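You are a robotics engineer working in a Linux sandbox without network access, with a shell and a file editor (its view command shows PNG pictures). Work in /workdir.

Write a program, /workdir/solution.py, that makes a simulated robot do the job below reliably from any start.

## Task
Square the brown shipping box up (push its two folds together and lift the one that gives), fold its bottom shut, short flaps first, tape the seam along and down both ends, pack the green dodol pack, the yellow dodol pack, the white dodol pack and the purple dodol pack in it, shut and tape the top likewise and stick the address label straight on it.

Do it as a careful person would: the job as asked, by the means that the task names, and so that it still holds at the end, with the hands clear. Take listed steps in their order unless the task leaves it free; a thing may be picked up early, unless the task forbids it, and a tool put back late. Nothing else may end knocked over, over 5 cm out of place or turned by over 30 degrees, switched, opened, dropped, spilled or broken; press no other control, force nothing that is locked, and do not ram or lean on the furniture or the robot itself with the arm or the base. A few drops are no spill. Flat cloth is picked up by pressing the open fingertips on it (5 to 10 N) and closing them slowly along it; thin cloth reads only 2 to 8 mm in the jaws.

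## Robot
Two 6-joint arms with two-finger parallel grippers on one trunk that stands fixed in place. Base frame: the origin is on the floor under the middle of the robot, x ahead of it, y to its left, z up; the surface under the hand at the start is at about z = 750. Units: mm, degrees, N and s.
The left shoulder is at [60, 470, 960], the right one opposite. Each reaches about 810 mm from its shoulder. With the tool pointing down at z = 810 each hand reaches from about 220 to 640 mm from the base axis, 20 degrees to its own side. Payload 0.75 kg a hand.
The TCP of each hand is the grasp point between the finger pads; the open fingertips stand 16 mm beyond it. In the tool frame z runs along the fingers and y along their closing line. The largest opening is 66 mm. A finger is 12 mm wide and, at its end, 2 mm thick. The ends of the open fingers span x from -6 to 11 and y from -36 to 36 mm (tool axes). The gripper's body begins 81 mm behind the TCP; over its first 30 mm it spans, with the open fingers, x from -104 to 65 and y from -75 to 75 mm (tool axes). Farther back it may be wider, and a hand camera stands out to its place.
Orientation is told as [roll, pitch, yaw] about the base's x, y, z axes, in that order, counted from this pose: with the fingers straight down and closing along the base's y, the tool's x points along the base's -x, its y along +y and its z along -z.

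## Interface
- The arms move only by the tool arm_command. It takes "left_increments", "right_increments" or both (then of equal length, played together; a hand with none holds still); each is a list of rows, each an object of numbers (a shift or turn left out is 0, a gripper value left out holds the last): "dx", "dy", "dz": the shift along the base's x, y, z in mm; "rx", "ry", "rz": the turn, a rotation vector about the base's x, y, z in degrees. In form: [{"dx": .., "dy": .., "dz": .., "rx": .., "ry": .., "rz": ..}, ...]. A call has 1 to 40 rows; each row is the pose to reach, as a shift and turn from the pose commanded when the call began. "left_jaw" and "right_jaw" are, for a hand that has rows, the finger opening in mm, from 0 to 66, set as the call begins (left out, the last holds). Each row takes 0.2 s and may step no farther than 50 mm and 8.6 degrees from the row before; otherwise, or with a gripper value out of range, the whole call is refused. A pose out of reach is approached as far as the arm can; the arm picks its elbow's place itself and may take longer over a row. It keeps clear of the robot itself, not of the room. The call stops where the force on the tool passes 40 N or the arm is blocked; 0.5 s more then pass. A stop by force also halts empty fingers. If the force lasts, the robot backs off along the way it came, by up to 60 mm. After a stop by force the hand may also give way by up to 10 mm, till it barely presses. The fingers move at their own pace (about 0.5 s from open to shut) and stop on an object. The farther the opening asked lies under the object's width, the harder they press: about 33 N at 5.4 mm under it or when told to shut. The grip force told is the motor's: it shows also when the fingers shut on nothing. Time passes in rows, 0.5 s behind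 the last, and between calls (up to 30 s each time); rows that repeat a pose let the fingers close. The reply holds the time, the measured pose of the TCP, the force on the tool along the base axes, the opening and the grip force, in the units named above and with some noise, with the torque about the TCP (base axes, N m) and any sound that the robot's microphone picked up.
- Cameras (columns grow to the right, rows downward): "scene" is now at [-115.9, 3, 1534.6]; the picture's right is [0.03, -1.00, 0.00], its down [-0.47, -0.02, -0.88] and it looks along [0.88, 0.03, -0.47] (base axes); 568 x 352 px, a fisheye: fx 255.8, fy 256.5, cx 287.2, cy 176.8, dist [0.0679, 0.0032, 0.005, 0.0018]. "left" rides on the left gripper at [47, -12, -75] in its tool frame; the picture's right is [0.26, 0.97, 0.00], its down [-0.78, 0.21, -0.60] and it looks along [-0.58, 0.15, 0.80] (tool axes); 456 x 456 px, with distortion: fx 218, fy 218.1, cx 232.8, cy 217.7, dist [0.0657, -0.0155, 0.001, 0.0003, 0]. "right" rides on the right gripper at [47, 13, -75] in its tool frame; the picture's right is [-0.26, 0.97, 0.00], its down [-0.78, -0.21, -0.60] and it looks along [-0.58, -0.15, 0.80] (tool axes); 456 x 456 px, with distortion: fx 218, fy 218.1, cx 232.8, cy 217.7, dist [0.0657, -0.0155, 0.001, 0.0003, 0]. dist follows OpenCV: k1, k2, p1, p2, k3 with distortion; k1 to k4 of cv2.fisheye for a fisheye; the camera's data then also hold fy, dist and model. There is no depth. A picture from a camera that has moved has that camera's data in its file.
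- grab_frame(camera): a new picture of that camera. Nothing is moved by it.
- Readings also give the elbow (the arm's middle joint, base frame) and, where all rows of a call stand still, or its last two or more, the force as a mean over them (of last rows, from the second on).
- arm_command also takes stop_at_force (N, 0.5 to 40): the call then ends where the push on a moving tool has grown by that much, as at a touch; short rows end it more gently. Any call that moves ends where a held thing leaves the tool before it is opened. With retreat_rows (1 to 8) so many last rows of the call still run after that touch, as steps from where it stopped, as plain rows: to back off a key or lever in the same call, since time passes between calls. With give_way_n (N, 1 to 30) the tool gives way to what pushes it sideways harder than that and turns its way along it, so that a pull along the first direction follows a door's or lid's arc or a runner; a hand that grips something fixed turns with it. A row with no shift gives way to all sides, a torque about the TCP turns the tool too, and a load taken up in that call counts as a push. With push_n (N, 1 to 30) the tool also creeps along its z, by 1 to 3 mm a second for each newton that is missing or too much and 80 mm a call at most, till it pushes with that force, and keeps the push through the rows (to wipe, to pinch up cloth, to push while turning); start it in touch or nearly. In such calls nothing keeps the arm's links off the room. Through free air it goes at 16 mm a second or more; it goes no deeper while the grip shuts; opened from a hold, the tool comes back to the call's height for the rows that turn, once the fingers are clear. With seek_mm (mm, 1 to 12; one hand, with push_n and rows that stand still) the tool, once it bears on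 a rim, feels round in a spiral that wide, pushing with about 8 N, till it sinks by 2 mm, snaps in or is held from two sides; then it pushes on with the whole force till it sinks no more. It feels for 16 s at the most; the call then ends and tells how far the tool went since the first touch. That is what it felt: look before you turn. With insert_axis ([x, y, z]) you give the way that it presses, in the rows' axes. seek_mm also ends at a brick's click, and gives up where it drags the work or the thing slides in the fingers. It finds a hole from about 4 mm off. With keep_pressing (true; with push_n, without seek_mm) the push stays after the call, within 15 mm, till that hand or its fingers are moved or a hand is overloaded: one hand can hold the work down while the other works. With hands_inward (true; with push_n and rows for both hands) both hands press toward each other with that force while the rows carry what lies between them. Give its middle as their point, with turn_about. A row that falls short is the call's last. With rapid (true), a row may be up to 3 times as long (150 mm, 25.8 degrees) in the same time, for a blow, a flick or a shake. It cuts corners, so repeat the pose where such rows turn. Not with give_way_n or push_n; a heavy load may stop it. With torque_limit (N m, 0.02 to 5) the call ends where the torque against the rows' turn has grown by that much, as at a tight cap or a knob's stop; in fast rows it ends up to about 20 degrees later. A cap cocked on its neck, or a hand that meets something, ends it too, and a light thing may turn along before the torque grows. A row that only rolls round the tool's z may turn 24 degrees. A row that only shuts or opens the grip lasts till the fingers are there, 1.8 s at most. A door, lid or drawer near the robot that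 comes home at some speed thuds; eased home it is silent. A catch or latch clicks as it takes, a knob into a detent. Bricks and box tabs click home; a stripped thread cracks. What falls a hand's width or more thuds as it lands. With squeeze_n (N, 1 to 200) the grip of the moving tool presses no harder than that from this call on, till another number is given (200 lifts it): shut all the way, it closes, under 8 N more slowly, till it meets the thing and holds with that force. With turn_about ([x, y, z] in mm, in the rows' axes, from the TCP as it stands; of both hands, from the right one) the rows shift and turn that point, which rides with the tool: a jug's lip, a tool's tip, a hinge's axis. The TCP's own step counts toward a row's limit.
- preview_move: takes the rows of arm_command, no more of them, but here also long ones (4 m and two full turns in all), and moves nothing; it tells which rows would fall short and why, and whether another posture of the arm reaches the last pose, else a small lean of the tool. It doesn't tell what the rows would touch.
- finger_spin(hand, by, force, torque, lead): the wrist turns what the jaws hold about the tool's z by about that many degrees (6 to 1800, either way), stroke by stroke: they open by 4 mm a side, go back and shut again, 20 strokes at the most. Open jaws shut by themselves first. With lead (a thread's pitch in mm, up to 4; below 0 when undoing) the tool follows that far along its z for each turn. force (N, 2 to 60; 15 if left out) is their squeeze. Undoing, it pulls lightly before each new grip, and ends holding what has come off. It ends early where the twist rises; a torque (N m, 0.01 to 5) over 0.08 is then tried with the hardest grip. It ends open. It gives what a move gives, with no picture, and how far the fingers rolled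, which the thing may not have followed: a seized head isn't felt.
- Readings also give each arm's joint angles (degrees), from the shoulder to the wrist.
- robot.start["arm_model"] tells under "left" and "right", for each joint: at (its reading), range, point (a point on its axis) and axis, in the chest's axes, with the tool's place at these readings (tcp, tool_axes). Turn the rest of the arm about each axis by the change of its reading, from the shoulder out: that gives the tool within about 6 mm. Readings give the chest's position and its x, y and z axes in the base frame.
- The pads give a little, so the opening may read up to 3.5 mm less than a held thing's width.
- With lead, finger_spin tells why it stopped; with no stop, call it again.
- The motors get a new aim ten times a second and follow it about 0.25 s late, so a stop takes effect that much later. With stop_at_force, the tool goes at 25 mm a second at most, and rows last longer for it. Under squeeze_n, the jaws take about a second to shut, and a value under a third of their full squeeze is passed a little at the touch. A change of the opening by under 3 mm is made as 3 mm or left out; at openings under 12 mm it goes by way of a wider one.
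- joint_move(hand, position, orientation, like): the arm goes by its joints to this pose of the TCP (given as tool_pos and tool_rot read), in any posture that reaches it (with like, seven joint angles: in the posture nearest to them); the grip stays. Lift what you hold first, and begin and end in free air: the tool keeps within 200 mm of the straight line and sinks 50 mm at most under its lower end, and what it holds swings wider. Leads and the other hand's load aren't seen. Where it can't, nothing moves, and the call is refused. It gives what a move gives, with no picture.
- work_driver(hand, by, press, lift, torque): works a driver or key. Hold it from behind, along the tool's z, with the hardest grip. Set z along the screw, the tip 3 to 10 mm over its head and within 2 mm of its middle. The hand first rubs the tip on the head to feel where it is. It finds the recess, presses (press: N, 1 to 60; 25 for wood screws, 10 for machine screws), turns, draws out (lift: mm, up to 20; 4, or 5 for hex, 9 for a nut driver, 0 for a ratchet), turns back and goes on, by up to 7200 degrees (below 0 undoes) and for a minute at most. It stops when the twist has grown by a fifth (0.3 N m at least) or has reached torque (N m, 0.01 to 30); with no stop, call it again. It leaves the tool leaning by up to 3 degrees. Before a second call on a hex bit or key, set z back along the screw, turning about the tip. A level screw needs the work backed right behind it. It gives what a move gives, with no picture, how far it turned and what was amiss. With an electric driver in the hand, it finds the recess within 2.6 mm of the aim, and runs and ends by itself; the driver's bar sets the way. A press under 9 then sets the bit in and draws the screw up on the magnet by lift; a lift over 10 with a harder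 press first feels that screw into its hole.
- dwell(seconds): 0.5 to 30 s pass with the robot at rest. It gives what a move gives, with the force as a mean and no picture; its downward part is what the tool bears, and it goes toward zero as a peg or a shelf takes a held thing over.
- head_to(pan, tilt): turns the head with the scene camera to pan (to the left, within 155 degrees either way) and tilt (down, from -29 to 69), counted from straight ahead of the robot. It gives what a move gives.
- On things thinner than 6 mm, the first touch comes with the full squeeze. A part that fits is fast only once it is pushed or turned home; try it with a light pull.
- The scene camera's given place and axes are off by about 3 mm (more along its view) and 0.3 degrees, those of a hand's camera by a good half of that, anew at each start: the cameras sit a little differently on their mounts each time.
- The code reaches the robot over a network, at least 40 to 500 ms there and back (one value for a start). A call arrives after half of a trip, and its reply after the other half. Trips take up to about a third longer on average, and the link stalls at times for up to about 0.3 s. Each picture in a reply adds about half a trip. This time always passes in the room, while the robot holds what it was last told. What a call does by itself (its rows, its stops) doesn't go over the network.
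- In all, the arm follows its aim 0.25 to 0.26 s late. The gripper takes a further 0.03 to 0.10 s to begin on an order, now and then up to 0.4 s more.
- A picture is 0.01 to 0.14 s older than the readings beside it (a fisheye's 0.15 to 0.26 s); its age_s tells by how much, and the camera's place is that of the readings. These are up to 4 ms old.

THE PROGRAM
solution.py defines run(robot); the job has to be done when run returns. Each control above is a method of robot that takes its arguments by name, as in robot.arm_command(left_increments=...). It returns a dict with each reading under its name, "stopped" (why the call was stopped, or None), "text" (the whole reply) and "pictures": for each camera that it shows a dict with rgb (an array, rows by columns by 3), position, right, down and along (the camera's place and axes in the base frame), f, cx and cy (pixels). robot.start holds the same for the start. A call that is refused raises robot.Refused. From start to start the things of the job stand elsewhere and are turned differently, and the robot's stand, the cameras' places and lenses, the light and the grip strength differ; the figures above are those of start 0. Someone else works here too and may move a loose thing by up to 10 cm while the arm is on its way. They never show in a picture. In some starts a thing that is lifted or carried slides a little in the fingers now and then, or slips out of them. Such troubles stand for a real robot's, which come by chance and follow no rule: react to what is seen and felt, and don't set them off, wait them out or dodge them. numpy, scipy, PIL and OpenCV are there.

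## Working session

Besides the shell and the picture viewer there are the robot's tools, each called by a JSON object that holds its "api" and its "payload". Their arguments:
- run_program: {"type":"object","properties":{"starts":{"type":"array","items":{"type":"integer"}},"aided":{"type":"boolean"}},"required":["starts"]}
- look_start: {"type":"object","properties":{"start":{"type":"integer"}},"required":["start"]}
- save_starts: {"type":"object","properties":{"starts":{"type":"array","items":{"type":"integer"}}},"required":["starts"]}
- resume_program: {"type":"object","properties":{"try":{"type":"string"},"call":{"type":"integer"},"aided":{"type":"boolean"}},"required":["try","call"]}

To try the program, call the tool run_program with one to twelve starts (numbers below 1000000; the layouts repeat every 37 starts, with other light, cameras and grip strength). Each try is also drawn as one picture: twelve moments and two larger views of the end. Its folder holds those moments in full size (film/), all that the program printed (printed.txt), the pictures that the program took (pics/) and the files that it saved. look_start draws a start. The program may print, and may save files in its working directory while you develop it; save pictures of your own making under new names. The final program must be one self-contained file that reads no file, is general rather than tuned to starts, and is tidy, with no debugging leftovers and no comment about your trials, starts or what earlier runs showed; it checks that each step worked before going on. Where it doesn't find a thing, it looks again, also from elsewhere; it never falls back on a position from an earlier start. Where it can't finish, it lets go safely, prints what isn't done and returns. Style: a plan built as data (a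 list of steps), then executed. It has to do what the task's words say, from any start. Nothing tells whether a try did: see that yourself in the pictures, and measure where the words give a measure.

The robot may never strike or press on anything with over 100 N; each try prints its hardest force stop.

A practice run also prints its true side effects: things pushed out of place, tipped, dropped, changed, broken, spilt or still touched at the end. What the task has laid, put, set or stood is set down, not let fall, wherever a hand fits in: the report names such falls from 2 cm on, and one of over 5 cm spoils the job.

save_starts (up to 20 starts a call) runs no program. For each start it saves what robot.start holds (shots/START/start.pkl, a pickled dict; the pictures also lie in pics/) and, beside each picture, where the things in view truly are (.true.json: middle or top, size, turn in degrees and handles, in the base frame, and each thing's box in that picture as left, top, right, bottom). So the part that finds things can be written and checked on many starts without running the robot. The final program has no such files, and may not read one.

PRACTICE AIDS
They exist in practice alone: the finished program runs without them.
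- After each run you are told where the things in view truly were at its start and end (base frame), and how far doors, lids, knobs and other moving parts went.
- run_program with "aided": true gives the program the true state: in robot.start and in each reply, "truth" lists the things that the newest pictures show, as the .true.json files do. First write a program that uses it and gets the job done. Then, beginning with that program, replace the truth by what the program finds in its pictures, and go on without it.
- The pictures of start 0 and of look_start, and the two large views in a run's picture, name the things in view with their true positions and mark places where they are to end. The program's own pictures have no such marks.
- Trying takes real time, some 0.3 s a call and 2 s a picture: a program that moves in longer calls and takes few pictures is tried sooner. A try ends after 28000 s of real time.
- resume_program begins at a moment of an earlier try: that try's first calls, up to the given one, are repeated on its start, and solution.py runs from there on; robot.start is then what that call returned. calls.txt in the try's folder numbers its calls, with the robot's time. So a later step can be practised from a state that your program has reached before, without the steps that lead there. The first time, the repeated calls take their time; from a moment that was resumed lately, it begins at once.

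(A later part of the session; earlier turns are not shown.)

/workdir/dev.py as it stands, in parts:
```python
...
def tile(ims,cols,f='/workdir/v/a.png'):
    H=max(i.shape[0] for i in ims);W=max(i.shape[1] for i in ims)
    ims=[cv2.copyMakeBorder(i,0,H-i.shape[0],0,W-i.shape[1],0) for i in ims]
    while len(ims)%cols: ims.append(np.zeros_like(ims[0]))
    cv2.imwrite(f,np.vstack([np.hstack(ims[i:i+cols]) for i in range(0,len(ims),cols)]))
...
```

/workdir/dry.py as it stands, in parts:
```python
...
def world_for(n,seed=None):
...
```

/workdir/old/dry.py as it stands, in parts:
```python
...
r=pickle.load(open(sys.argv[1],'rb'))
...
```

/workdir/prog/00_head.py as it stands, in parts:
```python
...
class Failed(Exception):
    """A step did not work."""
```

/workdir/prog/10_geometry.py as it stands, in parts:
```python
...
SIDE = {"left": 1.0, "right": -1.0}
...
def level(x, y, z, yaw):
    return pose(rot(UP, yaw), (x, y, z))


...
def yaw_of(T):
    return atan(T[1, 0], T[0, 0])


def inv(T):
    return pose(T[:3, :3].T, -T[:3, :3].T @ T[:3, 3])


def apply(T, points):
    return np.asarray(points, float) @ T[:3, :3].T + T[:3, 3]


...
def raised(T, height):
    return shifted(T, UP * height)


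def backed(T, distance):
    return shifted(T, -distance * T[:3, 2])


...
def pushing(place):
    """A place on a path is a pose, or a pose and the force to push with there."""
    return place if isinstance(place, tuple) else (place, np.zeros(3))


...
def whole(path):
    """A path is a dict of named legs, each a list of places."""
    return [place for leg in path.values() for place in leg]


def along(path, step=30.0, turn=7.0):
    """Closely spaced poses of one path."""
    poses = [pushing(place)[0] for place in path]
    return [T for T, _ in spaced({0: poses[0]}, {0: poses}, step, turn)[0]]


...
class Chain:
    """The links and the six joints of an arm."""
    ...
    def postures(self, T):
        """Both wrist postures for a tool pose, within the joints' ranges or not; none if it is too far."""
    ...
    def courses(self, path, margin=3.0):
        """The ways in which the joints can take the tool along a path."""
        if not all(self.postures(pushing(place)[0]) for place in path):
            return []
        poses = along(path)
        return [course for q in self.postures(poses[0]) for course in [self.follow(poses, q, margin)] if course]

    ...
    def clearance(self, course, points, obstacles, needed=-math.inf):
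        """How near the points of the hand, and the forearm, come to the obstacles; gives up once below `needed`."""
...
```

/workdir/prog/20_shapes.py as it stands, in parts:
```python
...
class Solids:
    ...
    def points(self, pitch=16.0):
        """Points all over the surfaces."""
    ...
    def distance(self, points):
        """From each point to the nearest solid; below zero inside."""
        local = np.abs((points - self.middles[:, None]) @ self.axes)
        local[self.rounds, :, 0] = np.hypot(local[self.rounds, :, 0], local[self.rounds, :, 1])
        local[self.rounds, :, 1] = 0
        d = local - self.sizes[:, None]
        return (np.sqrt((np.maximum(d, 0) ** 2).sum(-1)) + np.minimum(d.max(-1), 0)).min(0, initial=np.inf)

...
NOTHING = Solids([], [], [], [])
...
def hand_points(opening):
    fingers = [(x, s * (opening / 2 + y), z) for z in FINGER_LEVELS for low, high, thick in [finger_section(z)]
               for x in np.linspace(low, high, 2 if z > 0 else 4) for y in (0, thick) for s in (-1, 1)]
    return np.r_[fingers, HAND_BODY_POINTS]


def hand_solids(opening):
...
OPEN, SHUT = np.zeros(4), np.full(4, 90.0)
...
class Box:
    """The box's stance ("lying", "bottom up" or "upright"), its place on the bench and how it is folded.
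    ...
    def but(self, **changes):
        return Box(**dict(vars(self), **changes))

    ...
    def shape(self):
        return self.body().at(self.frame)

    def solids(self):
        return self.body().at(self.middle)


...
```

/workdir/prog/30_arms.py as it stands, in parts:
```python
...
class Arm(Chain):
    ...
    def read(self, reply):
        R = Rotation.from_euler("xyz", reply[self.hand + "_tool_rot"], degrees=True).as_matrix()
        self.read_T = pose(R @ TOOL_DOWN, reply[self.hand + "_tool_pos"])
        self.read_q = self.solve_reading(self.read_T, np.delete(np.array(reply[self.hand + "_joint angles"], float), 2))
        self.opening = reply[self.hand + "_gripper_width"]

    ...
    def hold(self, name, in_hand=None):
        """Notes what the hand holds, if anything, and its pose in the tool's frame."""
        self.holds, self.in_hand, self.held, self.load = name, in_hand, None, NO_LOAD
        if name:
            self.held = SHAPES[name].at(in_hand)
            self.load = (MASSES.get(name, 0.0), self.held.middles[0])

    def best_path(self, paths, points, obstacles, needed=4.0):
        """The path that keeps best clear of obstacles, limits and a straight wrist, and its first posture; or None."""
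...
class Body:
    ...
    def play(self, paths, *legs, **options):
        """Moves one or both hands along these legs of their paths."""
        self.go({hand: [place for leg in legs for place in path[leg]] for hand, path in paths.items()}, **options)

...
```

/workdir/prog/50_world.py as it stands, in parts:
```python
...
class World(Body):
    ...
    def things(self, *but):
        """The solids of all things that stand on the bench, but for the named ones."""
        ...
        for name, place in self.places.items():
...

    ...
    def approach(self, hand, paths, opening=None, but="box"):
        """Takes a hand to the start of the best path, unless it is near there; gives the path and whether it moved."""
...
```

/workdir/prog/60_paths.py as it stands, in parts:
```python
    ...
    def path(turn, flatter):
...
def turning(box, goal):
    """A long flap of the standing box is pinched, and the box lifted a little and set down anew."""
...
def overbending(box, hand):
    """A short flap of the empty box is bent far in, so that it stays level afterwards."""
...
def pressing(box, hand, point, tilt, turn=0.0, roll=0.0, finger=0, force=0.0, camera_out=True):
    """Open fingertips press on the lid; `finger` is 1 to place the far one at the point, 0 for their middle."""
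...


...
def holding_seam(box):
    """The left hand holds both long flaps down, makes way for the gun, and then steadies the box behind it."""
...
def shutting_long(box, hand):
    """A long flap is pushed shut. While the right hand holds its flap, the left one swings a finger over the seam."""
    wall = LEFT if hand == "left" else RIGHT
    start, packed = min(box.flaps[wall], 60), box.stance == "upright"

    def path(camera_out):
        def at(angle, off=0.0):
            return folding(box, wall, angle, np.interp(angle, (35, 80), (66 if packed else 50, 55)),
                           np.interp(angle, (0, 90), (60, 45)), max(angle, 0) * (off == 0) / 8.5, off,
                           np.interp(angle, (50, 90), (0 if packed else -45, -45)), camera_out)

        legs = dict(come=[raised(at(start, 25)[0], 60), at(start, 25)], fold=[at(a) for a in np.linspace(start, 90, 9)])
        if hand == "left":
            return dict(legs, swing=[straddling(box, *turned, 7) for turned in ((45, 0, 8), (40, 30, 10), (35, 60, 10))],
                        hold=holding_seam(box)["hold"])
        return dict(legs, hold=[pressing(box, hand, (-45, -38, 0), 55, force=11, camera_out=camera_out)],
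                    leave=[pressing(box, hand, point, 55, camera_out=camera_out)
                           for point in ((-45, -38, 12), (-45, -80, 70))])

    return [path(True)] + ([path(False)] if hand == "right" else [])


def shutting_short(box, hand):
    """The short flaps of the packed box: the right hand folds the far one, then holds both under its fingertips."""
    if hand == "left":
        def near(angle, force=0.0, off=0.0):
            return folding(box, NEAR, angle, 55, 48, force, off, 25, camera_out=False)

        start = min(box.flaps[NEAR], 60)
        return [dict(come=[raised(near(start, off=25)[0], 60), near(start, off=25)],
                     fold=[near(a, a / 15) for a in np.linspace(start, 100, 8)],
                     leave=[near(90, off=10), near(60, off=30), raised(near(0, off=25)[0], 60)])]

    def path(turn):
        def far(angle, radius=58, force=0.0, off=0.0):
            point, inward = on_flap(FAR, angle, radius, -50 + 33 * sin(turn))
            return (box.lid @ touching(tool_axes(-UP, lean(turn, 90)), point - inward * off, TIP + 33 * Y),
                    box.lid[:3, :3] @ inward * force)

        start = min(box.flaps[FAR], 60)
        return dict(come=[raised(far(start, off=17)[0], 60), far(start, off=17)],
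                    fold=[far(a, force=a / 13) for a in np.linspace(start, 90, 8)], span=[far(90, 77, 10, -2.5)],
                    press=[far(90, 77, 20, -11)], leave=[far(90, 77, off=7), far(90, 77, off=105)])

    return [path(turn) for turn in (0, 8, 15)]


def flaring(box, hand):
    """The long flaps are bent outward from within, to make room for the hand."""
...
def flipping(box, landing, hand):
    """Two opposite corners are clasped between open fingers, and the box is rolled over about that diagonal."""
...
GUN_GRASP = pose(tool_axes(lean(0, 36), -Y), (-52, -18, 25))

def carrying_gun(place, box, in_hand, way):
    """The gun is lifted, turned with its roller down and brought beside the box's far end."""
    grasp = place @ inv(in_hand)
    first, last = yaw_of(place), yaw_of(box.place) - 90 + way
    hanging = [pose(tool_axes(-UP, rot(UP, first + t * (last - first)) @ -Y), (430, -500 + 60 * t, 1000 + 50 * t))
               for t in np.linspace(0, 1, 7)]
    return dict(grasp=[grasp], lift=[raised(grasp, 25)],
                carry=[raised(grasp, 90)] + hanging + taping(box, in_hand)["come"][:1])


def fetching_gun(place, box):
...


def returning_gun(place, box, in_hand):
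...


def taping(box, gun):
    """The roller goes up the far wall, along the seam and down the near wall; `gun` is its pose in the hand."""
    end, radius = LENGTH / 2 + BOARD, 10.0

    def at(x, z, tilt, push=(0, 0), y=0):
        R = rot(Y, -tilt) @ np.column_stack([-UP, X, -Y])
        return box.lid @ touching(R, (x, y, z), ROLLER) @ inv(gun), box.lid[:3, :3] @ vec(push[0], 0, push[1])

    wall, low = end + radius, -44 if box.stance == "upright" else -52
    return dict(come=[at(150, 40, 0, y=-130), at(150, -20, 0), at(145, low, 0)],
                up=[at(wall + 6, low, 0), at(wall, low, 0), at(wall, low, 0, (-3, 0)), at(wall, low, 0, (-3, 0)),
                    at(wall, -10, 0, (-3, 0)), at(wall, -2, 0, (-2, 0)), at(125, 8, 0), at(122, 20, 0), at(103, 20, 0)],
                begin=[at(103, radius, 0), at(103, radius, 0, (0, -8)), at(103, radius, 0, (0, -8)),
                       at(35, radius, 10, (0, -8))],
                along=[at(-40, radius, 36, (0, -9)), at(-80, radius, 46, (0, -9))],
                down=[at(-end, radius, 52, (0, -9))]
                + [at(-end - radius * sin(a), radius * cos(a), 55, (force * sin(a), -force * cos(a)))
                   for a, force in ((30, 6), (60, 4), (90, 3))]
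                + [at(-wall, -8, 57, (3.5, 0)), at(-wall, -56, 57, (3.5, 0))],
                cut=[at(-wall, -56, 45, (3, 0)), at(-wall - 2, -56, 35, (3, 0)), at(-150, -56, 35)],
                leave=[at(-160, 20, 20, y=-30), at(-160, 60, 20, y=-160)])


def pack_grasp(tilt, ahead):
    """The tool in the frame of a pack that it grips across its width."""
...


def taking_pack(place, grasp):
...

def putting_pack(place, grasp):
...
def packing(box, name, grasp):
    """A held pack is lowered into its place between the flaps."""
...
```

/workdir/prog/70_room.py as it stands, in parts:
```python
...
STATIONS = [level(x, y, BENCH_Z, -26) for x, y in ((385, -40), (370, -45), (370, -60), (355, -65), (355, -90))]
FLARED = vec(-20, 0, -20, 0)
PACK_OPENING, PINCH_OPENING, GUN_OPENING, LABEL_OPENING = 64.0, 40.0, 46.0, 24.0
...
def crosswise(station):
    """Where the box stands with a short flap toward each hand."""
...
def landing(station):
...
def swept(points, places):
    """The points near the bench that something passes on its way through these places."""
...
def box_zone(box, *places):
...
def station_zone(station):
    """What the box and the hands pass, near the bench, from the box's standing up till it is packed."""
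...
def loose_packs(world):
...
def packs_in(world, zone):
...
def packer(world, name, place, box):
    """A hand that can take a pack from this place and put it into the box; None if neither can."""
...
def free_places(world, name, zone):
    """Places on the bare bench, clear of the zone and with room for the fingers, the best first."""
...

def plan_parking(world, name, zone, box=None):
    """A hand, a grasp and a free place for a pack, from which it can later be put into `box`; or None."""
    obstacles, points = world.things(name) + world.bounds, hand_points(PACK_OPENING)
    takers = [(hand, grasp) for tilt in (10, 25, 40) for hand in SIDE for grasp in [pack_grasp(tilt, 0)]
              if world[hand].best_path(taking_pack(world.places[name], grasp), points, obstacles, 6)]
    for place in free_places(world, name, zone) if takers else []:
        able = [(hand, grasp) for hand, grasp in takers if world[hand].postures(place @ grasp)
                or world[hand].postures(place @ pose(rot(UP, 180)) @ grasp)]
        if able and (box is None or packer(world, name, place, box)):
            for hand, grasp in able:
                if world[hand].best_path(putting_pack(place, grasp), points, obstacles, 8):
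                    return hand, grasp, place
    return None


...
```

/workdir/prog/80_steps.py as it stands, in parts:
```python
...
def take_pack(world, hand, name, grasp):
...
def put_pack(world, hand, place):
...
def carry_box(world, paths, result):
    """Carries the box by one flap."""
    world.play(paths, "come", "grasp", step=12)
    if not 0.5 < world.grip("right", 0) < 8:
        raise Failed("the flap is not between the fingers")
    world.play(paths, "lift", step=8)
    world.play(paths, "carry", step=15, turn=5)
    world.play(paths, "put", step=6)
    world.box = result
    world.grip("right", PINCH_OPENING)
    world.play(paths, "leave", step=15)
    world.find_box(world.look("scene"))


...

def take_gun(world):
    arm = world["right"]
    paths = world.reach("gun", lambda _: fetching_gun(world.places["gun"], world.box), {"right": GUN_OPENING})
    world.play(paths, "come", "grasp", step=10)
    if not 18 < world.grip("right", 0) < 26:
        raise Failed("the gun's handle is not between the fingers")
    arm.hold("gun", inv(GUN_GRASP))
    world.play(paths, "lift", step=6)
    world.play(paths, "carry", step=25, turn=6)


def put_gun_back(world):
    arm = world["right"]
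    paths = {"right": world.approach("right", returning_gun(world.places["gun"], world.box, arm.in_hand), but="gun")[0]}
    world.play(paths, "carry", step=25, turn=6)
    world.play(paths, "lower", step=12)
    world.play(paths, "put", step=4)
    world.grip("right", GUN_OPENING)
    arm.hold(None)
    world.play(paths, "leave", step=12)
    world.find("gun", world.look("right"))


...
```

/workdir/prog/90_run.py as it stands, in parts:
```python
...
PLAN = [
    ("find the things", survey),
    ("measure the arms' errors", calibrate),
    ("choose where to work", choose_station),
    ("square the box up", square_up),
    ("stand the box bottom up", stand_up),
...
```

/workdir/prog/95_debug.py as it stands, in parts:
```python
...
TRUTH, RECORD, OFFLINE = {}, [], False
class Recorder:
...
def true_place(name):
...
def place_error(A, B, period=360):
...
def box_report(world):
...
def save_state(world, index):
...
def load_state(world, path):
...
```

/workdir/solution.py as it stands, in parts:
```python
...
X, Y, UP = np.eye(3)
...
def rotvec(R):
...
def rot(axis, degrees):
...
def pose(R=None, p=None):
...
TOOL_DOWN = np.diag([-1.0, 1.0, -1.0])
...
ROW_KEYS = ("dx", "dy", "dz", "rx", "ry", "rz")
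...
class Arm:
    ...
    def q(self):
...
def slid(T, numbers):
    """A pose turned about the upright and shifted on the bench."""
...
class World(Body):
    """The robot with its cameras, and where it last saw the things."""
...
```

```bash
cd /workdir; cat >> dev.py <<'E'
def why(hand,paths,k=None):
    c=Chain(hand)
    for p in (paths if isinstance(paths,list) else [paths])[:k]:
        print(len(c.courses(whole(p))),*['%s%s'%(n,[x.round().astype(int).tolist() for x in c.postures(pushing(leg[-1])[0])[:1]]) for n,leg in p.items()])
E
python3 -c "
from dev import *
for w in (-15,-26,-35): why('right',shutting_long(Box('bottom up',level(385,-40,750,w)),'right')); 
p=shutting_long(Box('bottom up',level(385,-40,750,-26)),'right')
for x in p: why('right',{str(i):[q] for i,q in enumerate(x['fold'])})
"
```

```text
2 come[[37, -9, 135, 90, 32, -111]] fold[[49, 9, 113, 49, 24, -65]] hold[[47, 7, 121, 90, 23, -107]] leave[[43, -7, 123, 64, 29, -81]]
2 come[[37, -8, 136, 92, 33, 66]] fold[[49, 9, 114, 51, 24, 112]] hold[[46, 7, 123, 93, 23, 69]] leave[[42, -7, 124, 66, 29, 96]]
0 come[[50, -12, 138, 114, 14, -122]] fold[[55, 8, 113, 26, 15, -32]] hold[[54, 6, 123, 112, 9, -118]] leave[[52, -8, 125, 46, 14, -52]]
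0 come[[50, -12, 139, 119, 14, 53]] fold[[54, 8, 115, 29, 14, 145]] hold[[53, 6, 124, 119, 10, 55]] leave[[52, -9, 126, 51, 13, 123]]
0 come[[61, -11, 137, -140, 8, 144]] fold[[59, 9, 112, -12, 14, 14]] hold[[59, 7, 121, -134, 5, 137]] leave[[60, -8, 124, -25, 10, 27]]
0 come[[61, -11, 139, -146, 9, -31]] fold[[59, 9, 113, -13, 13, -165]] hold[[59, 7, 123, -143, 6, -34]] leave[[60, -8, 125, -28, 9, -149]]
2 0[[51, -7, 134, 116, 12, -123]] 1[[52, -6, 130, 101, 11, -108]] 2[[52, -3, 127, 85, 10, -91]] 3[[53, -1, 124, 69, 10, -75]] 4[[53, 1, 121, 55, 10, -61]] 5[[54, 3, 119, 44, 12, -50]] 6[[54, 5, 116, 36, 13, -42]] 7[[54, 7, 114, 30, 14, -36]] 8[[55, 8, 113, 26, 15, -32]]
2 0[[51, -7, 135, 121, 13, 51]] 1[[52, -5, 131, 108, 11, 65]] 2[[52, -3, 128, 92, 10, 81]] 3[[53, -1, 125, 77, 9, 97]] 4[[53, 1, 123, 61, 10, 113]] 5[[54, 3, 120, 49, 11, 125]] 6[[54, 5, 118, 39, 12, 134]] 7[[54, 6, 116, 33, 13, 141]] 8[[54, 8, 115, 29, 14, 145]]
```

```bash
cd /workdir; python3 - <<'E'
def sub(f,a,b,n=1):
    s=open(f).read(); assert s.count(a)==n,(f,a,s.count(a)); open(f,'w').write(s.replace(a,b))
f='prog/60_paths.py'
sub(f,'''    def path(camera_out):
        def at(angle, off=0.0):''','''    def path(first_tilt, last_tilt, holding_tilt, camera_out):
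        def at(angle, off=0.0):''')
sub(f,'''np.interp(angle, (0, 90), (60, 45)), max(angle, 0) * (off == 0) / 8.5, off,
                           np.interp(angle, (50, 90), (0 if packed else -45, -45)), camera_out)''','''np.interp(angle, (0, 90), (first_tilt, last_tilt)), max(angle, 0) * (off == 0) / 8.5,
                           off, np.interp(angle, (50, 90), (0 if packed else -45, -45)), camera_out)''')
sub(f,'''(-45, -38, 0), 55, force=11''','''(-45, -38, 0), holding_tilt, force=11''')
sub(f,'''point, 55, camera_out''','''point, holding_tilt, camera_out''')
sub(f,'''    return [path(True)] + ([path(False)] if hand == "right" else [])''','''    return [path(60, 45, 55, True), path(45, 45, 45, True) if hand == "left" else path(42, 38, 40, False)]''')
E
cat >> dev.py <<'E'
def hands_gap(TL,TR,ol=66,orr=66): return min(hand_solids(ol).at(TL).distance(apply(TR,hand_points(orr))).min(),hand_solids(orr).at(TR).distance(apply(TL,hand_points(ol))).min())
def top(w,*clouds,s=0.6):
    im=np.full((int(620*s),int(1300*s),3),255,np.uint8); P=lambda p:(int((520-p[1])*s),int((800-p[0])*s))
    for p in BENCH_MAP[::2,::2].reshape(-1,3)[w.bare[::2,::2].ravel()>0]: im[P(p)[1],P(p)[0]]=(255,200,150)
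    for c,col in zip(clouds,((0,0,255),(0,160,0))):
        for p in c[c[:,2]<800]: cv2.circle(im,P(p),0,col,-1)
    for n,T in w.places.items():
        cv2.polylines(im,[cv2.convexHull(np.array([P(p) for p in w.shapes[n].at(T).points()]))],True,(0,0,0),1); cv2.putText(im,n[0],P(T[:3,3]),0,0.4,(0,0,0))
    cv2.polylines(im,[cv2.convexHull(np.array([P(p) for p in w.box.solids().points()]))],True,(0,100,180),2)
    cv2.rectangle(im,(0,0),im.shape[1::-1],(0,0,0)); return im
E
python3 - <<'E'
import sys; sys.path.insert(0,'/workdir')
from dry import *
b=Box('bottom up',level(385,-40,750,-26))
for w in (-15,-26,-35): why('right',shutting_long(b.but(place=level(385,-40,750,w)),'right')[1:])
for st in ('bottom up','upright'):
  b=b.but(stance=st)
  for R in shutting_long(b,'right'):
    L=shutting_long(b,'left')[0]
    print('fold %.0f'%min(hands_gap(l[0],r[0]) for l,r in zip(L['fold'],R['fold'])),'%.0f'%min(hands_gap(L['fold'][-1][0],T) for T in along(R['fold']+R['hold'])),'swing',[round(hands_gap(T,R['hold'][0][0])) for T in along(L['fold'][-1:]+L['swing']+L['hold'],30,15)],'leave %.0f'%min(hands_gap(L['hold'][0][0],T) for T in along(R['hold']+R['leave'],8)))
for R in shutting_short(b,'right'):
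    L=shutting_short(b,'left')[0]; L2=shutting_long(b.but(flaps=FLARED),'left')
    print('short %.0f'%min(hands_gap(l[0],r[0],30) for l,r in zip(L['fold'],R['fold'])),'%.0f'%hands_gap(L['fold'][-1][0],R['span'][0][0],30),['%.0f'%min(hands_gap(l[0],R['span'][0][0]) for l in x['fold']) for x in L2],'%.0f'%min(hands_gap(L2[0]['fold'][-1][0],T) for T in along(R['leave'],8)), 'flap %.0f'%b.but(flaps=(-10,90,-10,90)).solids()[[8]].distance(apply(R['span'][0][0],hand_points(66))).min())
print('flare',[round(min(hands_gap(l,r) for l,r in zip(whole(flaring(b,'left')[0]),whole(R)))) for R in flaring(b,'right')])
w=world_for(23)
try:
    for n,s in dev.PLAN[2:]: s(w)
except Failed as e: print(e)
tile([top(w,station_zone(w.station),box_zone(w.box,w.box.place,crosswise(w.station)))],1)
E
```

```text
2 come[[41, -8, 124, 41, 34, 118]] fold[[50, 10, 109, 31, 30, 132]] hold[[49, 8, 112, 37, 28, 126]] leave[[46, -4, 112, 30, 39, 133]]
2 come[[52, -10, 126, 21, 24, 152]] fold[[55, 10, 109, 14, 25, 160]] hold[[55, 8, 112, 17, 21, 157]] leave[[53, -5, 113, 13, 33, 161]]
1 come[[60, -10, 125, -9, 23, -168]] fold[[59, 11, 107, -6, 24, -172]] hold[[59, 9, 111, -7, 20, -170]] leave[[59, -4, 112, -5, 32, -172]]
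fold 35 35 swing [47, 47, 32, 22, 19, 15, 4] leave -2
fold 37 37 swing [44, 45, 31, 21, 17, 4, -2] leave -2
fold 35 35 swing [47, 47, 32, 22, 19, 15, 4] leave -2
fold 37 37 swing [44, 45, 31, 21, 17, 4, -2] leave -2
short 35 23 ['28', '26'] 6 flap 6
short 41 27 ['25', '22'] 8 flap -1
short 44 28 ['23', '19'] 9 flap -2
flare [35, 26, 26, 19, 19]
there is no room to put the packs aside
```

View /workdir/v/a.png

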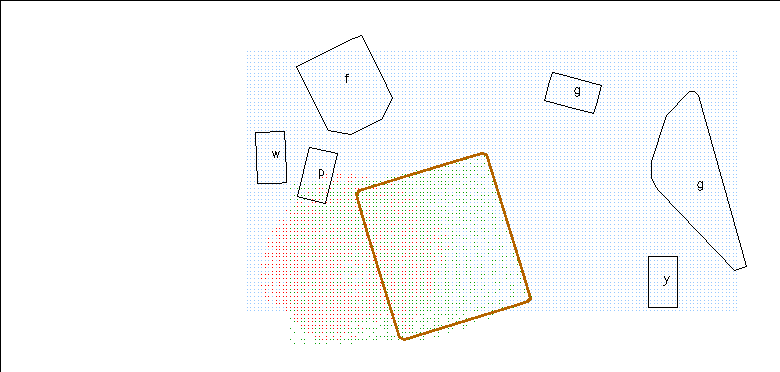

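```bash
cd /workdir; python3 - <<'E'
def sub(f,a,b,n=1):
    s=open(f).read(); assert s.count(a)==n,(f,a,s.count(a)); open(f,'w').write(s.replace(a,b))
def cut(f,a,b,new):
    s=open(f).read(); i=s.index(a); j=s.index(b,i) if b else len(s); open(f,'w').write(s[:i]+new+s[j:])
f='prog/60_paths.py'
cut(f,'        return dict(legs, hold=[pressing(box, hand, (-45, -38, 0)','def shutting_short(','''        hold = pressing(box, hand, (-45, holding_tilt * 0.6 - 72, 0), holding_tilt, force=12, camera_out=camera_out)
        return dict(legs, hold=[hold], leave=[hold[0], backed(raised(hold[0], 6), 10), backed(raised(hold[0], 30), 70)])

    return [path(60, 45, 55, True)] + ([path(45, 45, 45, True)] if hand == "left" else
                                       [path(42, 38, 40, camera_out) for camera_out in (True, False)])


''')
f='prog/70_room.py'
cut(f,'def plan_parking(',None,'''def grips(world, name, place):
    """The hands and grasps with which a pack can be taken from a place."""
    obstacles, points = world.things(name) + world.bounds, hand_points(PACK_OPENING)
    return [(hand, grasp) for tilt in (10, 25, 40) for hand in SIDE for grasp in [pack_grasp(tilt, 0)]
            if world[hand].best_path(taking_pack(place, grasp), points, obstacles, 5)]


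def plan_move(world, name, start, places, suits=lambda place: True):
    """The hand, the grasp and the goal for moving a pack to the first of these places that suits; or None."""
    obstacles, points, takers = world.things(name) + world.bounds, hand_points(PACK_OPENING), grips(world, name, start)
    for place in places if takers else []:
        able = [(hand, grasp) for hand, grasp in takers
                if any(world[hand].postures(path["put"][0]) for path in putting_pack(place, grasp))]
        if able and suits(place):
            for hand, grasp in able:
                if world[hand].best_path(putting_pack(place, grasp), points, obstacles, 8):
                    return hand, grasp, place
    return None


def parking_moves(world, zone, last_chance):
    """Moves that make room, the most useful first: to a pack's waiting place, to the other hand, or just aside."""
    box = Box("upright", world.station, flaps=FLARED)
    all_zones = np.r_[zone, station_zone(world.station),
                      swept(hand_points(GUN_OPENING), whole(fetching_gun(world.places["gun"], box)[0])[:2])]
    misplaced = [name for name in loose_packs(world)
                 if name in packs_in(world, all_zones) or not packer(world, name, world.places[name], box)]
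    waiting = {name: list(itertools.islice((place for place in free_places(world, name, all_zones)
                                            if packer(world, name, place, box)), 60)) for name in misplaced}
    for name in misplaced:
        yield name, plan_move(world, name, world.places[name], waiting[name])
    for name in misplaced:
        between = sorted(free_places(world, name, zone[:0]), key=lambda T: abs(T[1, 3]) + abs(T[0, 3] - 340))[:40]
        yield name, plan_move(world, name, world.places[name], between,
                              lambda place: plan_move(world, name, place, waiting[name]))
    zone = all_zones if last_chance else zone
    for name in packs_in(world, zone):
        yield name, plan_move(world, name, world.places[name], free_places(world, name, zone))
    if packs_in(world, zone):
        raise Failed("there is no room to put the packs aside")


def make_room(world, zone, last_chance):
    """Moves the packs out of this zone and, as far as can be done now, to where they can wait to be packed."""
    for _ in range(12):
        name, move = next(((name, move) for name, move in parking_moves(world, zone, last_chance) if move), (None, None))
        if not move:
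            return
        hand, grasp, place = move
        take_pack(world, hand, name, grasp)
        put_pack(world, hand, place)
    raise Failed("the packs do not stay where they are put")


''')
E
python3 - <<'E'
import sys; sys.path.insert(0,'/workdir')
from dry import *
b=Box('bottom up',level(385,-40,750,-26))
for R in shutting_long(b,'right'):
    L=shutting_long(b,'left')[0]
    print('fold %.0f'%min(hands_gap(l[0],r[0]) for l,r in zip(L['fold'],R['fold'])),'%.0f'%min(hands_gap(L['fold'][-1][0],T) for T in along(R['fold']+R['hold'])),'swing',[round(hands_gap(T,R['hold'][0][0])) for T in along(L['fold'][-1:]+L['swing']+L['hold'],30,15)],'leave %.0f'%min(hands_gap(L['hold'][0][0],T) for T in along(R['hold']+R['leave'],8)))
E
timeout 550 python3 dry.py 26 20 23 36 2>&1 | tail -20
```

```text
fold 35 35 swing [48, 48, 33, 23, 20, 15, 5] leave 5
fold 18 18 swing [40, 41, 28, 17, 14, 13, -8] leave -8
fold 37 37 swing [54, 55, 40, 29, 25, 13, 3] leave 3
/workdir/prog/70_room.py:116: RuntimeWarning: overflow encountered in multiply
  maps.append(cv2.distanceTransform(free, cv2.DIST_L2, 5) * MAP_PITCH)
/workdir/prog/30_arms.py:145: UserWarning: Gimbal lock detected. Setting third angle to zero since it is not possible to uniquely determine all angles.
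  self.reply = getattr(self.robot, name)(**arguments)
26 st 385,-40 r:y>285,-420,165 l:p>285,120,0 sq 440,-152,-90 FAILED pack the white pack: no hand can bring the white pack into the box t609 cpu17
20 st 385,-40 l:y>285,180,90 l:p>540,315,15 sq 438,-89,-85 FAILED tape the bottom: the right hand has no room or no reach at the gun t255 cpu4
23 st 370,-45 r:g>645,-435,75 r:y>330,-585,0 slide 472,-350,-113>412,-290,-73 sq 390,-219,-73 FAILED stand the box bottom up: there is no room to put the packs aside t155 cpu15
36 st 355,-65 l:g>585,120,0 r:y>285,-555,135 l:w>465,105,150 l:p>345,120,0 slide 482,-318,-105>422,-278,-75 sq 409,-230,-75 l:p>495,105,135 FAILED shut the top: the left hand has no room or no reach at the box t789 cpu21
```

```bash
cd /workdir; python3 - <<'E'
def sub(f,a,b,n=1):
    s=open(f).read(); assert s.count(a)==n,(f,a,s.count(a)); open(f,'w').write(s.replace(a,b))
sub('prog/60_paths.py','''    return [path(60, 45, 55, True)] + ([path(45, 45, 45, True)] if hand == "left" else
                                       [path(42, 38, 40, camera_out) for camera_out in (True, False)])''','''    return [path(60, 45, 55, True), path(45, 45, 45, True) if hand == "left" else path(42, 38, 40, False)]''')
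sub('prog/70_room.py','maps.append(cv2.distanceTransform(free, cv2.DIST_L2, 5) * MAP_PITCH)','maps.append(np.minimum(cv2.distanceTransform(free, cv2.DIST_L2, 5), 999) * MAP_PITCH)')
E
cat > exp/p6.py <<'E'
import sys; sys.path.insert(0,'/workdir')
from dry import *
w=world_for(26)
def m(h,paths,op=66,ob=NOTHING):
    r=[(min(min(map(joint_margin,c)),min(abs(q[4]) for q in c)+3,w[h].clearance(c,hand_points(op),w.bounds+ob)+6),k) for k,p in enumerate(paths) for c in w[h].courses(whole(p),0)]
    return '%3.0f/%d'%max(r,key=lambda x:(min(x[0],15),-x[1])) if r else '  -  '
first=True
for x,y in ((385,-40),(400,-30),(370,-45),(370,-60),(355,-65),(355,-90),(385,-60)):
  for yaw in (-16,-26,-36):
    st=level(x,y,750,yaw); bo,to=Box('bottom up',st),Box('upright',st,flaps=FLARED); r={}
    r['tu1']=m('right',turning(bo.but(place=crosswise(st)),st),40); r['tu2']=m('right',turning(to.but(place=landing(st),flaps=OPEN),st),40)
    for h in SIDE:
        for n,p in (('ob',overbending(bo.but(place=crosswise(st)),h)),('lb',shutting_long(bo,h)),('lt',shutting_long(to,h)),('fp',flipping(bo,landing(st),h)),('fl',flaring(to,h)),('sh',shutting_short(to,h)),('pg',packing(to,'green',pack_grasp(25,-15))),('pw',packing(to,'white',pack_grasp(25,-15))),('py',packing(to,'yellow',pack_grasp(10,15)))):
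            r[n+h[0]]=m(h,p)
    r['hb']=m('left',[holding_seam(bo)]); r['ht']=m('left',[holding_seam(to)]); r['tb']=m('right',[taping(bo,inv(GUN_GRASP))],22); r['tt']=m('right',[taping(to,inv(GUN_GRASP))],22)
    if first: print(' '*12,*['%-5s'%k for k in r]); first=False
    print('%3d %4d %3d'%(x,y,yaw),*r.values())
E
python3 exp/p6.py; python3 -c "
from dry import *
w=world_for(20); print(w.places['gun'][:3,3],yaw_of(w.places['gun'])); why('right',fetching_gun(w.places['gun'],Box('bottom up',STATIONS[0])),2)"
```

```text
             tu1   tu2   obl   lbl   ltl   fpl   fll   shl   pgl   pwl   pyl   obr   lbr   ltr   fpr   flr   shr   pgr   pwr   pyr   hb    ht    tb    tt   
385  -40 -16  25/0  39/2  24/0  38/0  26/0   1/1  39/0  16/0  10/0  13/0  14/0  42/0  24/0  20/0  26/0  20/0  18/0  22/0  25/0  24/0  31/0  19/0  11/0  11/0
385  -40 -26  25/0  39/2  24/0  35/0  27/0  17/0  36/0  25/0  12/0  15/0  16/0  42/0  14/1  11/1  35/0  18/1  15/1  20/0  24/0  22/0  32/0  25/0   9/0   9/0
385  -40 -36  25/0  39/2  24/0  28/0  18/1  23/0  31/0  25/0  13/0  16/0  17/0  42/0   6/1   -    35/0  17/3  11/2  19/0  19/0  19/0  25/0  21/0  30/0  23/0
400  -30 -16  26/0  36/2  22/0  38/0  26/0   7/1  39/0  26/0  11/0  14/0  15/0  43/0  25/0  21/0  23/0  21/0  11/0  18/0  22/0  21/0  32/0  20/0  15/0  15/0
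400  -30 -26  26/0  36/2  22/0  34/0  26/0  19/0  36/0  33/0  12/0  15/0  16/0  43/0  15/1  13/1  33/0  19/1  16/1  17/0  20/0  19/0  31/0  25/0  24/0  21/0
400  -30 -36  26/0  36/2  22/0  26/0  12/0  24/0  29/0  23/0  13/0  16/0  17/0  43/0   3/1   -    35/0  17/3  12/2   4/0   4/0   4/0  22/0  20/0  29/0  23/0
370  -45 -16  24/0  42/2  26/0  37/0  25/0   -    41/0  11/0  11/0  14/0  15/0  41/0  23/0  19/0  29/0  19/0  17/0  24/0  27/0  26/0  30/0  18/0   6/0   6/0
370  -45 -26  24/0  42/2  26/0  36/0  27/0  16/0  38/0  15/0  12/0  16/0  17/0  41/0  11/1   9/1  35/0  17/1  22/2  22/0  26/0  24/0  33/0  24/0  -6/0  -6/0
370  -45 -36  24/0  42/2  26/0  30/0  18/0  21/0  34/0  26/0  13/0  17/0  18/0  41/0   9/1   -    35/0  16/2  10/2  21/0  25/0  23/0  28/0  22/0  15/0  15/0
370  -60 -16  25/0  43/2  20/0  38/0  26/0   -    38/0  11/0   7/0  10/0  11/0  43/0  24/0  20/0  30/0  21/0  18/0  26/0  30/0  28/0  30/0  19/0  15/0  15/0
370  -60 -26  25/0  43/2  20/0  34/0  27/0  19/1  35/0  15/0   9/0  12/0  13/0  43/0  14/1  10/0  35/0  18/1  15/1  25/0  28/0  27/0  31/0  25/0  -6/0  -6/0
370  -60 -36  25/0  43/2  20/0  27/0  16/0  20/0  29/0  27/0  10/0  13/0  15/0  43/0   7/1   8/0  35/0  17/3  12/2  23/0  27/0  25/0  23/0  20/0  13/0  13/0
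355  -65 -16  23/0  45/2  22/0  37/0  25/0   -    39/0   1/0   8/0  11/0  12/0  42/0  22/0  19/0  33/0  19/0  17/0  28/0  32/0  30/0  29/0  18/0   3/0   3/0
355  -65 -26  23/0  45/2  22/0  35/0  28/0  17/1  36/0   8/0   9/0  12/0  14/0  42/0  11/1  10/0  35/0  17/1  22/2  27/0  31/0  29/0  33/0  24/0 -21/0 -21/0
355  -65 -36  23/0  45/2  22/0  29/0  19/0  19/0  32/0  18/0  10/0  14/0  15/0  42/0  11/1   9/0  35/0  17/2  10/2  26/0  29/0  27/0  27/0  21/0  -2/0  -2/0
355  -90 -16  25/0  47/2   7/0  37/0  28/0   -    35/0   1/0   -     -     -    45/0  25/0  21/0  34/0  22/0  19/0  31/0  35/0  34/0  31/0  19/0   3/0   3/0
355  -90 -26  25/0  47/2   7/0  31/0  25/0  17/1  31/0   8/0   -     2/0   -    45/0  16/1  12/0  35/0  20/1  16/1  30/0  34/0  32/0  28/0  22/0 -17/0 -17/0
355  -90 -36  25/0  47/2   7/0  24/0  15/0  18/0  21/0  18/0   2/0   5/0   0/0  45/0   6/1  10/0  35/0  18/3  12/2  29/0  33/0  31/0  14/0  17/0  -5/0  -5/0
385  -60 -16  27/0  42/2  13/0  37/0  28/0   -    36/0  16/0   4/0   7/0   4/0  44/0  25/0  22/0  27/0  23/0  20/0  25/0  28/0  27/0  32/0  21/0  25/0  14/0
385  -60 -26  27/0  42/2  13/0  32/0  24/0  16/0  33/0  25/0   6/0   9/0  11/0  44/0  18/1  11/1  35/0  20/1  17/1  23/0  27/0  25/0  29/0  23/0   9/0   9/0
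385  -60 -36  27/0  42/2  13/0  24/0  12/0  21/0  23/0  25/0   7/0  10/0  13/0  44/0   3/1   6/0  35/0  19/3  13/2  22/0  26/0  23/0  16/0  17/0  27/0  22/0
[ 461.4 -416.1  750. ] -11.369878175235126
0 come[[17, 2, 143, -82, 16, -75]] grasp[[17, 19, 144, -133, 22, -21]] lift[[17, 13, 144, -121, 19, -34]] carry[[14, 3, 82, 45, 62, -60]]
0 come[[17, 2, 143, -82, 16, -75]] grasp[[17, 19, 144, -133, 22, -21]] lift[[17, 13, 144, -121, 19, -34]] carry[[14, 3, 82, 45, 62, -60]]
```

```bash
cd /workdir; python3 - <<'E'
def sub(f,a,b,n=1):
    s=open(f).read(); assert s.count(a)==n,(f,a,s.count(a)); open(f,'w').write(s.replace(a,b))
def cut(f,a,b,new):
    s=open(f).read(); i=s.index(a); j=s.index(b,i) if b else len(s); open(f,'w').write(s[:i]+new+s[j:])
f='prog/60_paths.py'
sub(f,'''    return [path(60, 45, 55, True), path(45, 45, 45, True) if hand == "left" else path(42, 38, 40, False)]''','''    options = [path(60, 45, 55, True), path(45, 45, 48, True)]
    return options + ([path(42, 38, 40, False)] if hand == "right" else [])''')
sub(f,'holding_tilt * 0.6 - 72','-38 if holding_tilt > 50 else -48')
cut(f,'def carrying_gun(','def taping(','''def taking_gun(place):
    return [dict(come=[raised(T, 75)], grasp=[T], lift=[raised(T, 25), raised(T, 75)])
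            for askew in (0, 5, -5, 10, -10) for T in [place @ pose(rot(UP, askew) @ GUN_GRASP[:3, :3], GUN_GRASP[:3, 3])]]


def putting_gun(place, in_hand):
    return [dict(come=[raised(T, 75)], lower=[raised(T, 25)], put=[raised(T, -3)], leave=[raised(T, 75)])
            for turn in (0, 5, -5, 10, -10) for T in [slid(place, (0, 0, turn)) @ inv(in_hand)]]


''')
f='prog/70_room.py'
sub(f,'whole(fetching_gun(world.places["gun"], box)[0])[:2]','whole(taking_gun(world.places["gun"])[0])')
f='prog/80_steps.py'
sub(f,'fetching_gun(world.places["gun"], world.box)','taking_gun(world.places["gun"])')
sub(f,'''    world.play(paths, "lift", step=6)
    world.play(paths, "carry", step=25, turn=6)
''','''    world.play(paths, "lift", step=8)
''')
sub(f,'''returning_gun(world.places["gun"], world.box, arm.in_hand), but="gun")[0]}
    world.play(paths, "carry", step=25, turn=6)
    world.play(paths, "lower", step=12)''','''putting_gun(world.places["gun"], arm.in_hand), but="gun")[0]}
    world.play(paths, "come", "lower", step=12)''')
sub(f,'''    take_gun(world)
    world.find_box(world.look("scene"))
''','''    take_gun(world)
    world.find_box(world.look("scene"))
    world.approach("right", [taping(world.box, arm.in_hand)])
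''')
E
cat > prog/96_devrun.py <<'E'


def run(robot):
    world = World(Recorder(robot))
    if STATE: load_state(world, STATE)
    look = World.find_box
    def find_box(self, *a, **k):
        try: return look(self, *a, **k)
        finally:
            if VERBOSE: print("   ", len(RECORD) - 1, box_report(self))
    World.find_box = find_box
    find = World.find
    def find_thing(self, name, *a):
        T = find(self, name, *a)
        if VERBOSE and self.station is not None: print("   ", len(RECORD) - 1, name, place_error(T, true_place(name), 180))
        return T
    World.find = find_thing
    try:
        if "before" in globals(): before(world)
        for index, (task, step) in list(enumerate(PLAN))[FIRST:UPTO]:
            t = time.process_time()
            step(world)
            print(index, task, "call", len(RECORD) - 1, "t %.0f cpu %.0f" % (world.reply["time_s"], time.process_time() - t), " ".join(s[7:] for s in world.sounds).replace("rip", "r"))
            world.sounds.clear(); save_state(world, index + 1)
        if "after" in globals(): after(world)
    except Failed as e:
        print("FAILED", len(RECORD) - 1, e, [(f.name, f.lineno) for f in traceback.extract_tb(e.__traceback__)[1:]], world.sounds); save_state(world, 99)
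        for c in ("scene", "left", "right"): world.look(c)
        print(box_report(world))
    except Exception: traceback.print_exc(file=sys.stdout)
E
cat > bd.sh <<'E'
#!/bin/bash
# dev build: bd.sh FIRST UPTO [run whose state FIRST is loaded] [extra file]
cd /workdir
{ cat prog/[0-8]*.py prog/90_*.py prog/95_debug.py prog/96_devrun.py
  echo; echo "FIRST, UPTO, VERBOSE = $1, $2, ${V:-1}"
  if [ -n "$3" ] && [ "$3" != - ]; then printf 'STATE = "/workdir/runs/%s/state%02d.pkl"\n' $3 ${S:-$1}; else echo "STATE = None"; fi
  [ -n "$4" ] && cat $4; } > solution.py
python3 -m py_compile solution.py && echo built
E
chmod +x bd.sh
cat > exp/x1.py <<'E'
def before(world):
    arm = world["right"]
    for x, y, z, R in ((-150, 0, 1050, TOOL_DOWN), (-250, 0, 1050, TOOL_DOWN), (100, -100, 820, TOOL_DOWN), (-100, -150, 1000, TOOL_DOWN)):
        A = arm.read_T
        rows = [pose(R, (200, y, max(z, 1000))), pose(R, (x, y, z))]
        r = world.robot.robot.preview_move(right_increments=[dict(zip(ROW_KEYS, map(float, np.r_[B[:3, 3] - A[:3, 3], rotvec(B[:3, :3] @ A[:3, :3].T)]))) for B in rows])
        print((x, y, z), r["text"][:330].replace("\n", " "))
E
./bd.sh 0 6 - exp/x1.py; timeout 550 python3 dry.py 26 20 23 36 2>&1 | tail -20
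```

```text
built
26 st 385,-40 r:y>285,-420,165 l:p>285,120,0 sq 440,-152,-90 l:p>345,30,165 FAILED stand the box bottom up: no free way for the right hand to [302.  42. 834.] t163 cpu10
20 st 385,-40 l:y>285,180,90 l:p>540,315,15 sq 438,-89,-85 FAILED tape the bottom: the right hand has no room or no reach at the box t275 cpu4
23 st 370,-45 r:g>645,-435,75 r:y>330,-585,0 slide 472,-350,-113>412,-290,-73 sq 390,-219,-73 FAILED stand the box bottom up: there is no room to put the packs aside t155 cpu14
36 st 355,-65 l:g>585,120,0 r:y>285,-555,135 l:w>465,105,150 l:p>345,120,0 slide 482,-318,-105>422,-278,-75 l:p>345,0,0 r:p>585,-180,105 sq 409,-230,-75 FAILED tape the bottom: the right hand has no room or no reach at the box t409 cpu15
```

{"api": "run_program", "payload": {"starts": [26], "aided": true}}

```text
start 26: the program ran to its end; ended at 271 s after 72 calls; force stops 0; side effects: none; picture: runs/060_start26/film.png
truly, at the start (base frame, mm): brown shipping box middle [440.0, -97.0, 752.0], turned -90.0 degrees; green dodol pack middle [346.0, 207.0, 768.0], turned -170.0 degrees; brown shipping box inside top [398.0, -97.0, 833.0], turned -90.0 degrees; yellow dodol pack middle [330.0, 98.0, 768.0], turned 0.0 degrees; white dodol pack middle [467.0, 196.0, 768.0], turned -100.0 degrees; purple dodol pack middle [448.0, 98.0, 768.0], turned 6.0 degrees; address label middle [563.0, 158.0, 825.0], turned -90.0 degrees; brown shipping box left bottom flap middle [355.0, -67.0, 758.0], turned to 0.0 degrees (shut 90.0, open 0.0); brown shipping box front bottom flap middle [351.0, -97.0, 752.0], turned to 0.0 degrees (shut 90.0, open 0.0); brown shipping box left wall middle [440.0, -67.0, 758.0], turned to 2.0 degrees (shut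 90.0, open 0.0); brown shipping box back bottom flap middle [351.0, -257.0, 761.0], turned to 0.0 degrees (shut 90.0, open 0.0); brown shipping box back wall middle [440.0, -257.0, 761.0], turned to 178.0 degrees (shut 90.0, open 0.0); brown shipping box left top flap middle [525.0, -67.0, 758.0], turned to 0.0 degrees (shut 90.0, open 0.0); brown shipping box front top flap middle [529.0, -97.0, 752.0], turned to 0.0 degrees (shut 90.0, open 0.0); brown shipping box back top flap middle [529.0, -257.0, 761.0], turned to 0.0 degrees (shut 90.0, open 0.0); label feeder middle [601.0, 158.0, 787.0], turned -90.0 degrees
truly, at the end (base frame, mm): brown shipping box middle [440.0, -97.0, 752.0], turned -90.0 degrees; green dodol pack middle [346.0, 207.0, 768.0], turned -170.0 degrees; brown shipping box inside top [398.0, -97.0, 833.0], turned -90.0 degrees; yellow dodol pack middle [328.0, 77.0, 768.0], turned 0.0 degrees; white dodol pack middle [467.0, 196.0, 768.0], turned -100.0 degrees; purple dodol pack middle [448.0, 98.0, 768.0], turned 6.0 degrees; address label middle [563.0, 158.0, 825.0], turned -90.0 degrees; brown shipping box left bottom flap middle [355.0, -67.0, 758.0], turned to 0.0 degrees (shut 90.0, open 0.0); brown shipping box front bottom flap middle [351.0, -97.0, 752.0], turned to 0.0 degrees (shut 90.0, open 0.0); brown shipping box left wall middle [440.0, -67.0, 758.0], turned to 2.0 degrees (shut 90.0, open 0.0); brown shipping box left top flap middle [525.0, -67.0, 758.0], turned to 0.0 degrees (shut 90.0, open 0.0); brown shipping box front top flap middle [529.0, -97.0, 752.0], turned to 0.0 degrees (shut 90.0, open 0.0); label feeder middle [601.0, 158.0, 787.0], turned -90.0 degrees; brown shipping box back bottom flap middle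 [351.0, -257.0, 761.0], turned to 0.0 degrees (shut 90.0, open 0.0); brown shipping box back wall middle [440.0, -257.0, 761.0], turned to 178.0 degrees (shut 90.0, open 0.0); brown shipping box back top flap middle [529.0, -257.0, 761.0], turned to 0.0 degrees (shut 90.0, open 0.0)
truly, parts that move: brown shipping box left bottom flap turns from 90 (shut) to 0 (open) degrees: 0 at the start, 0 to 0 on the way, 0 at the end; brown shipping box front bottom flap turns from 90 (shut) to 0 (open) degrees: 0 at the start, 0 to 0 on the way, 0 at the end; brown shipping box left wall turns from 90 (shut) to 0 (open) degrees: 2 at the start, 2 to 2 on the way, 2 at the end; brown shipping box back bottom flap turns from 90 (shut) to 0 (open) degrees: 0 at the start, 0 to 0 on the way, 0 at the end; brown shipping box back wall turns from 90 (shut) to 0 (open) degrees: 178 at the start, 178 to 178 on the way, 178 at the end; brown shipping box left top flap turns from 90 (shut) to 0 (open) degrees: 0 at the start, 0 to 0 on the way, 0 at the end; brown shipping box front top flap turns from 90 (shut) to 0 (open) degrees: 0 at the start, 0 to 0 on the way, 0 at the end; brown shipping box back top flap turns from 90 (shut) to 0 (open) degrees: 0 at the start, 0 to 0 on the way, 0 at the end
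(-150, 0, 1050) right hand would fall short: row 2 (row 2: the arm would meet the robot's body; short by 37.0 mm and 0.0 degrees; no clear posture reaches the last pose from here; it does with the tool turned by [0.0, 30.0, 1.0] degrees about the base axes)
(-250, 0, 1050) right hand would fall short: row 2 (row 2: the arm would meet the robot's body; short by 137.0 mm and 0.0 degrees; no clear posture reaches the last pose from here)
(100, -100, 820) right hand would fall short: row 2 (row 2: the arm would meet the robot's body; short by 29.0 mm and 0.0 degrees; no clear posture reaches the last pose from here)
(-100, -150, 1000) every row is in reach
0 find the things call 6 t 17 cpu 4 
    7 box l 443 -181 -90 sq 2 [0 0 0 0]
1 measure the arms' errors call 51 t 213 cpu 8 
2 choose where to work call 51 t 213 cpu 0 
    53 yellow 2.4 -1.6 -0.3
    62 yellow 2.6 -1.6 -0.2
FAILED 65 the right hand did not get to its place [('square_up', 1809), ('make_room', 1736), ('take_pack', 1745), ('reach', 1124), ('approach', 1118), ('go_to', 1027), ('travel', 689), ('settle', 697)] []
box l 442 -179 -90 sq 2 [0 0 0 0] TRUE sq 2 [0 0 0 0] err 1.5 1.8 -0.1 yaw 0.0 tilt 0
```

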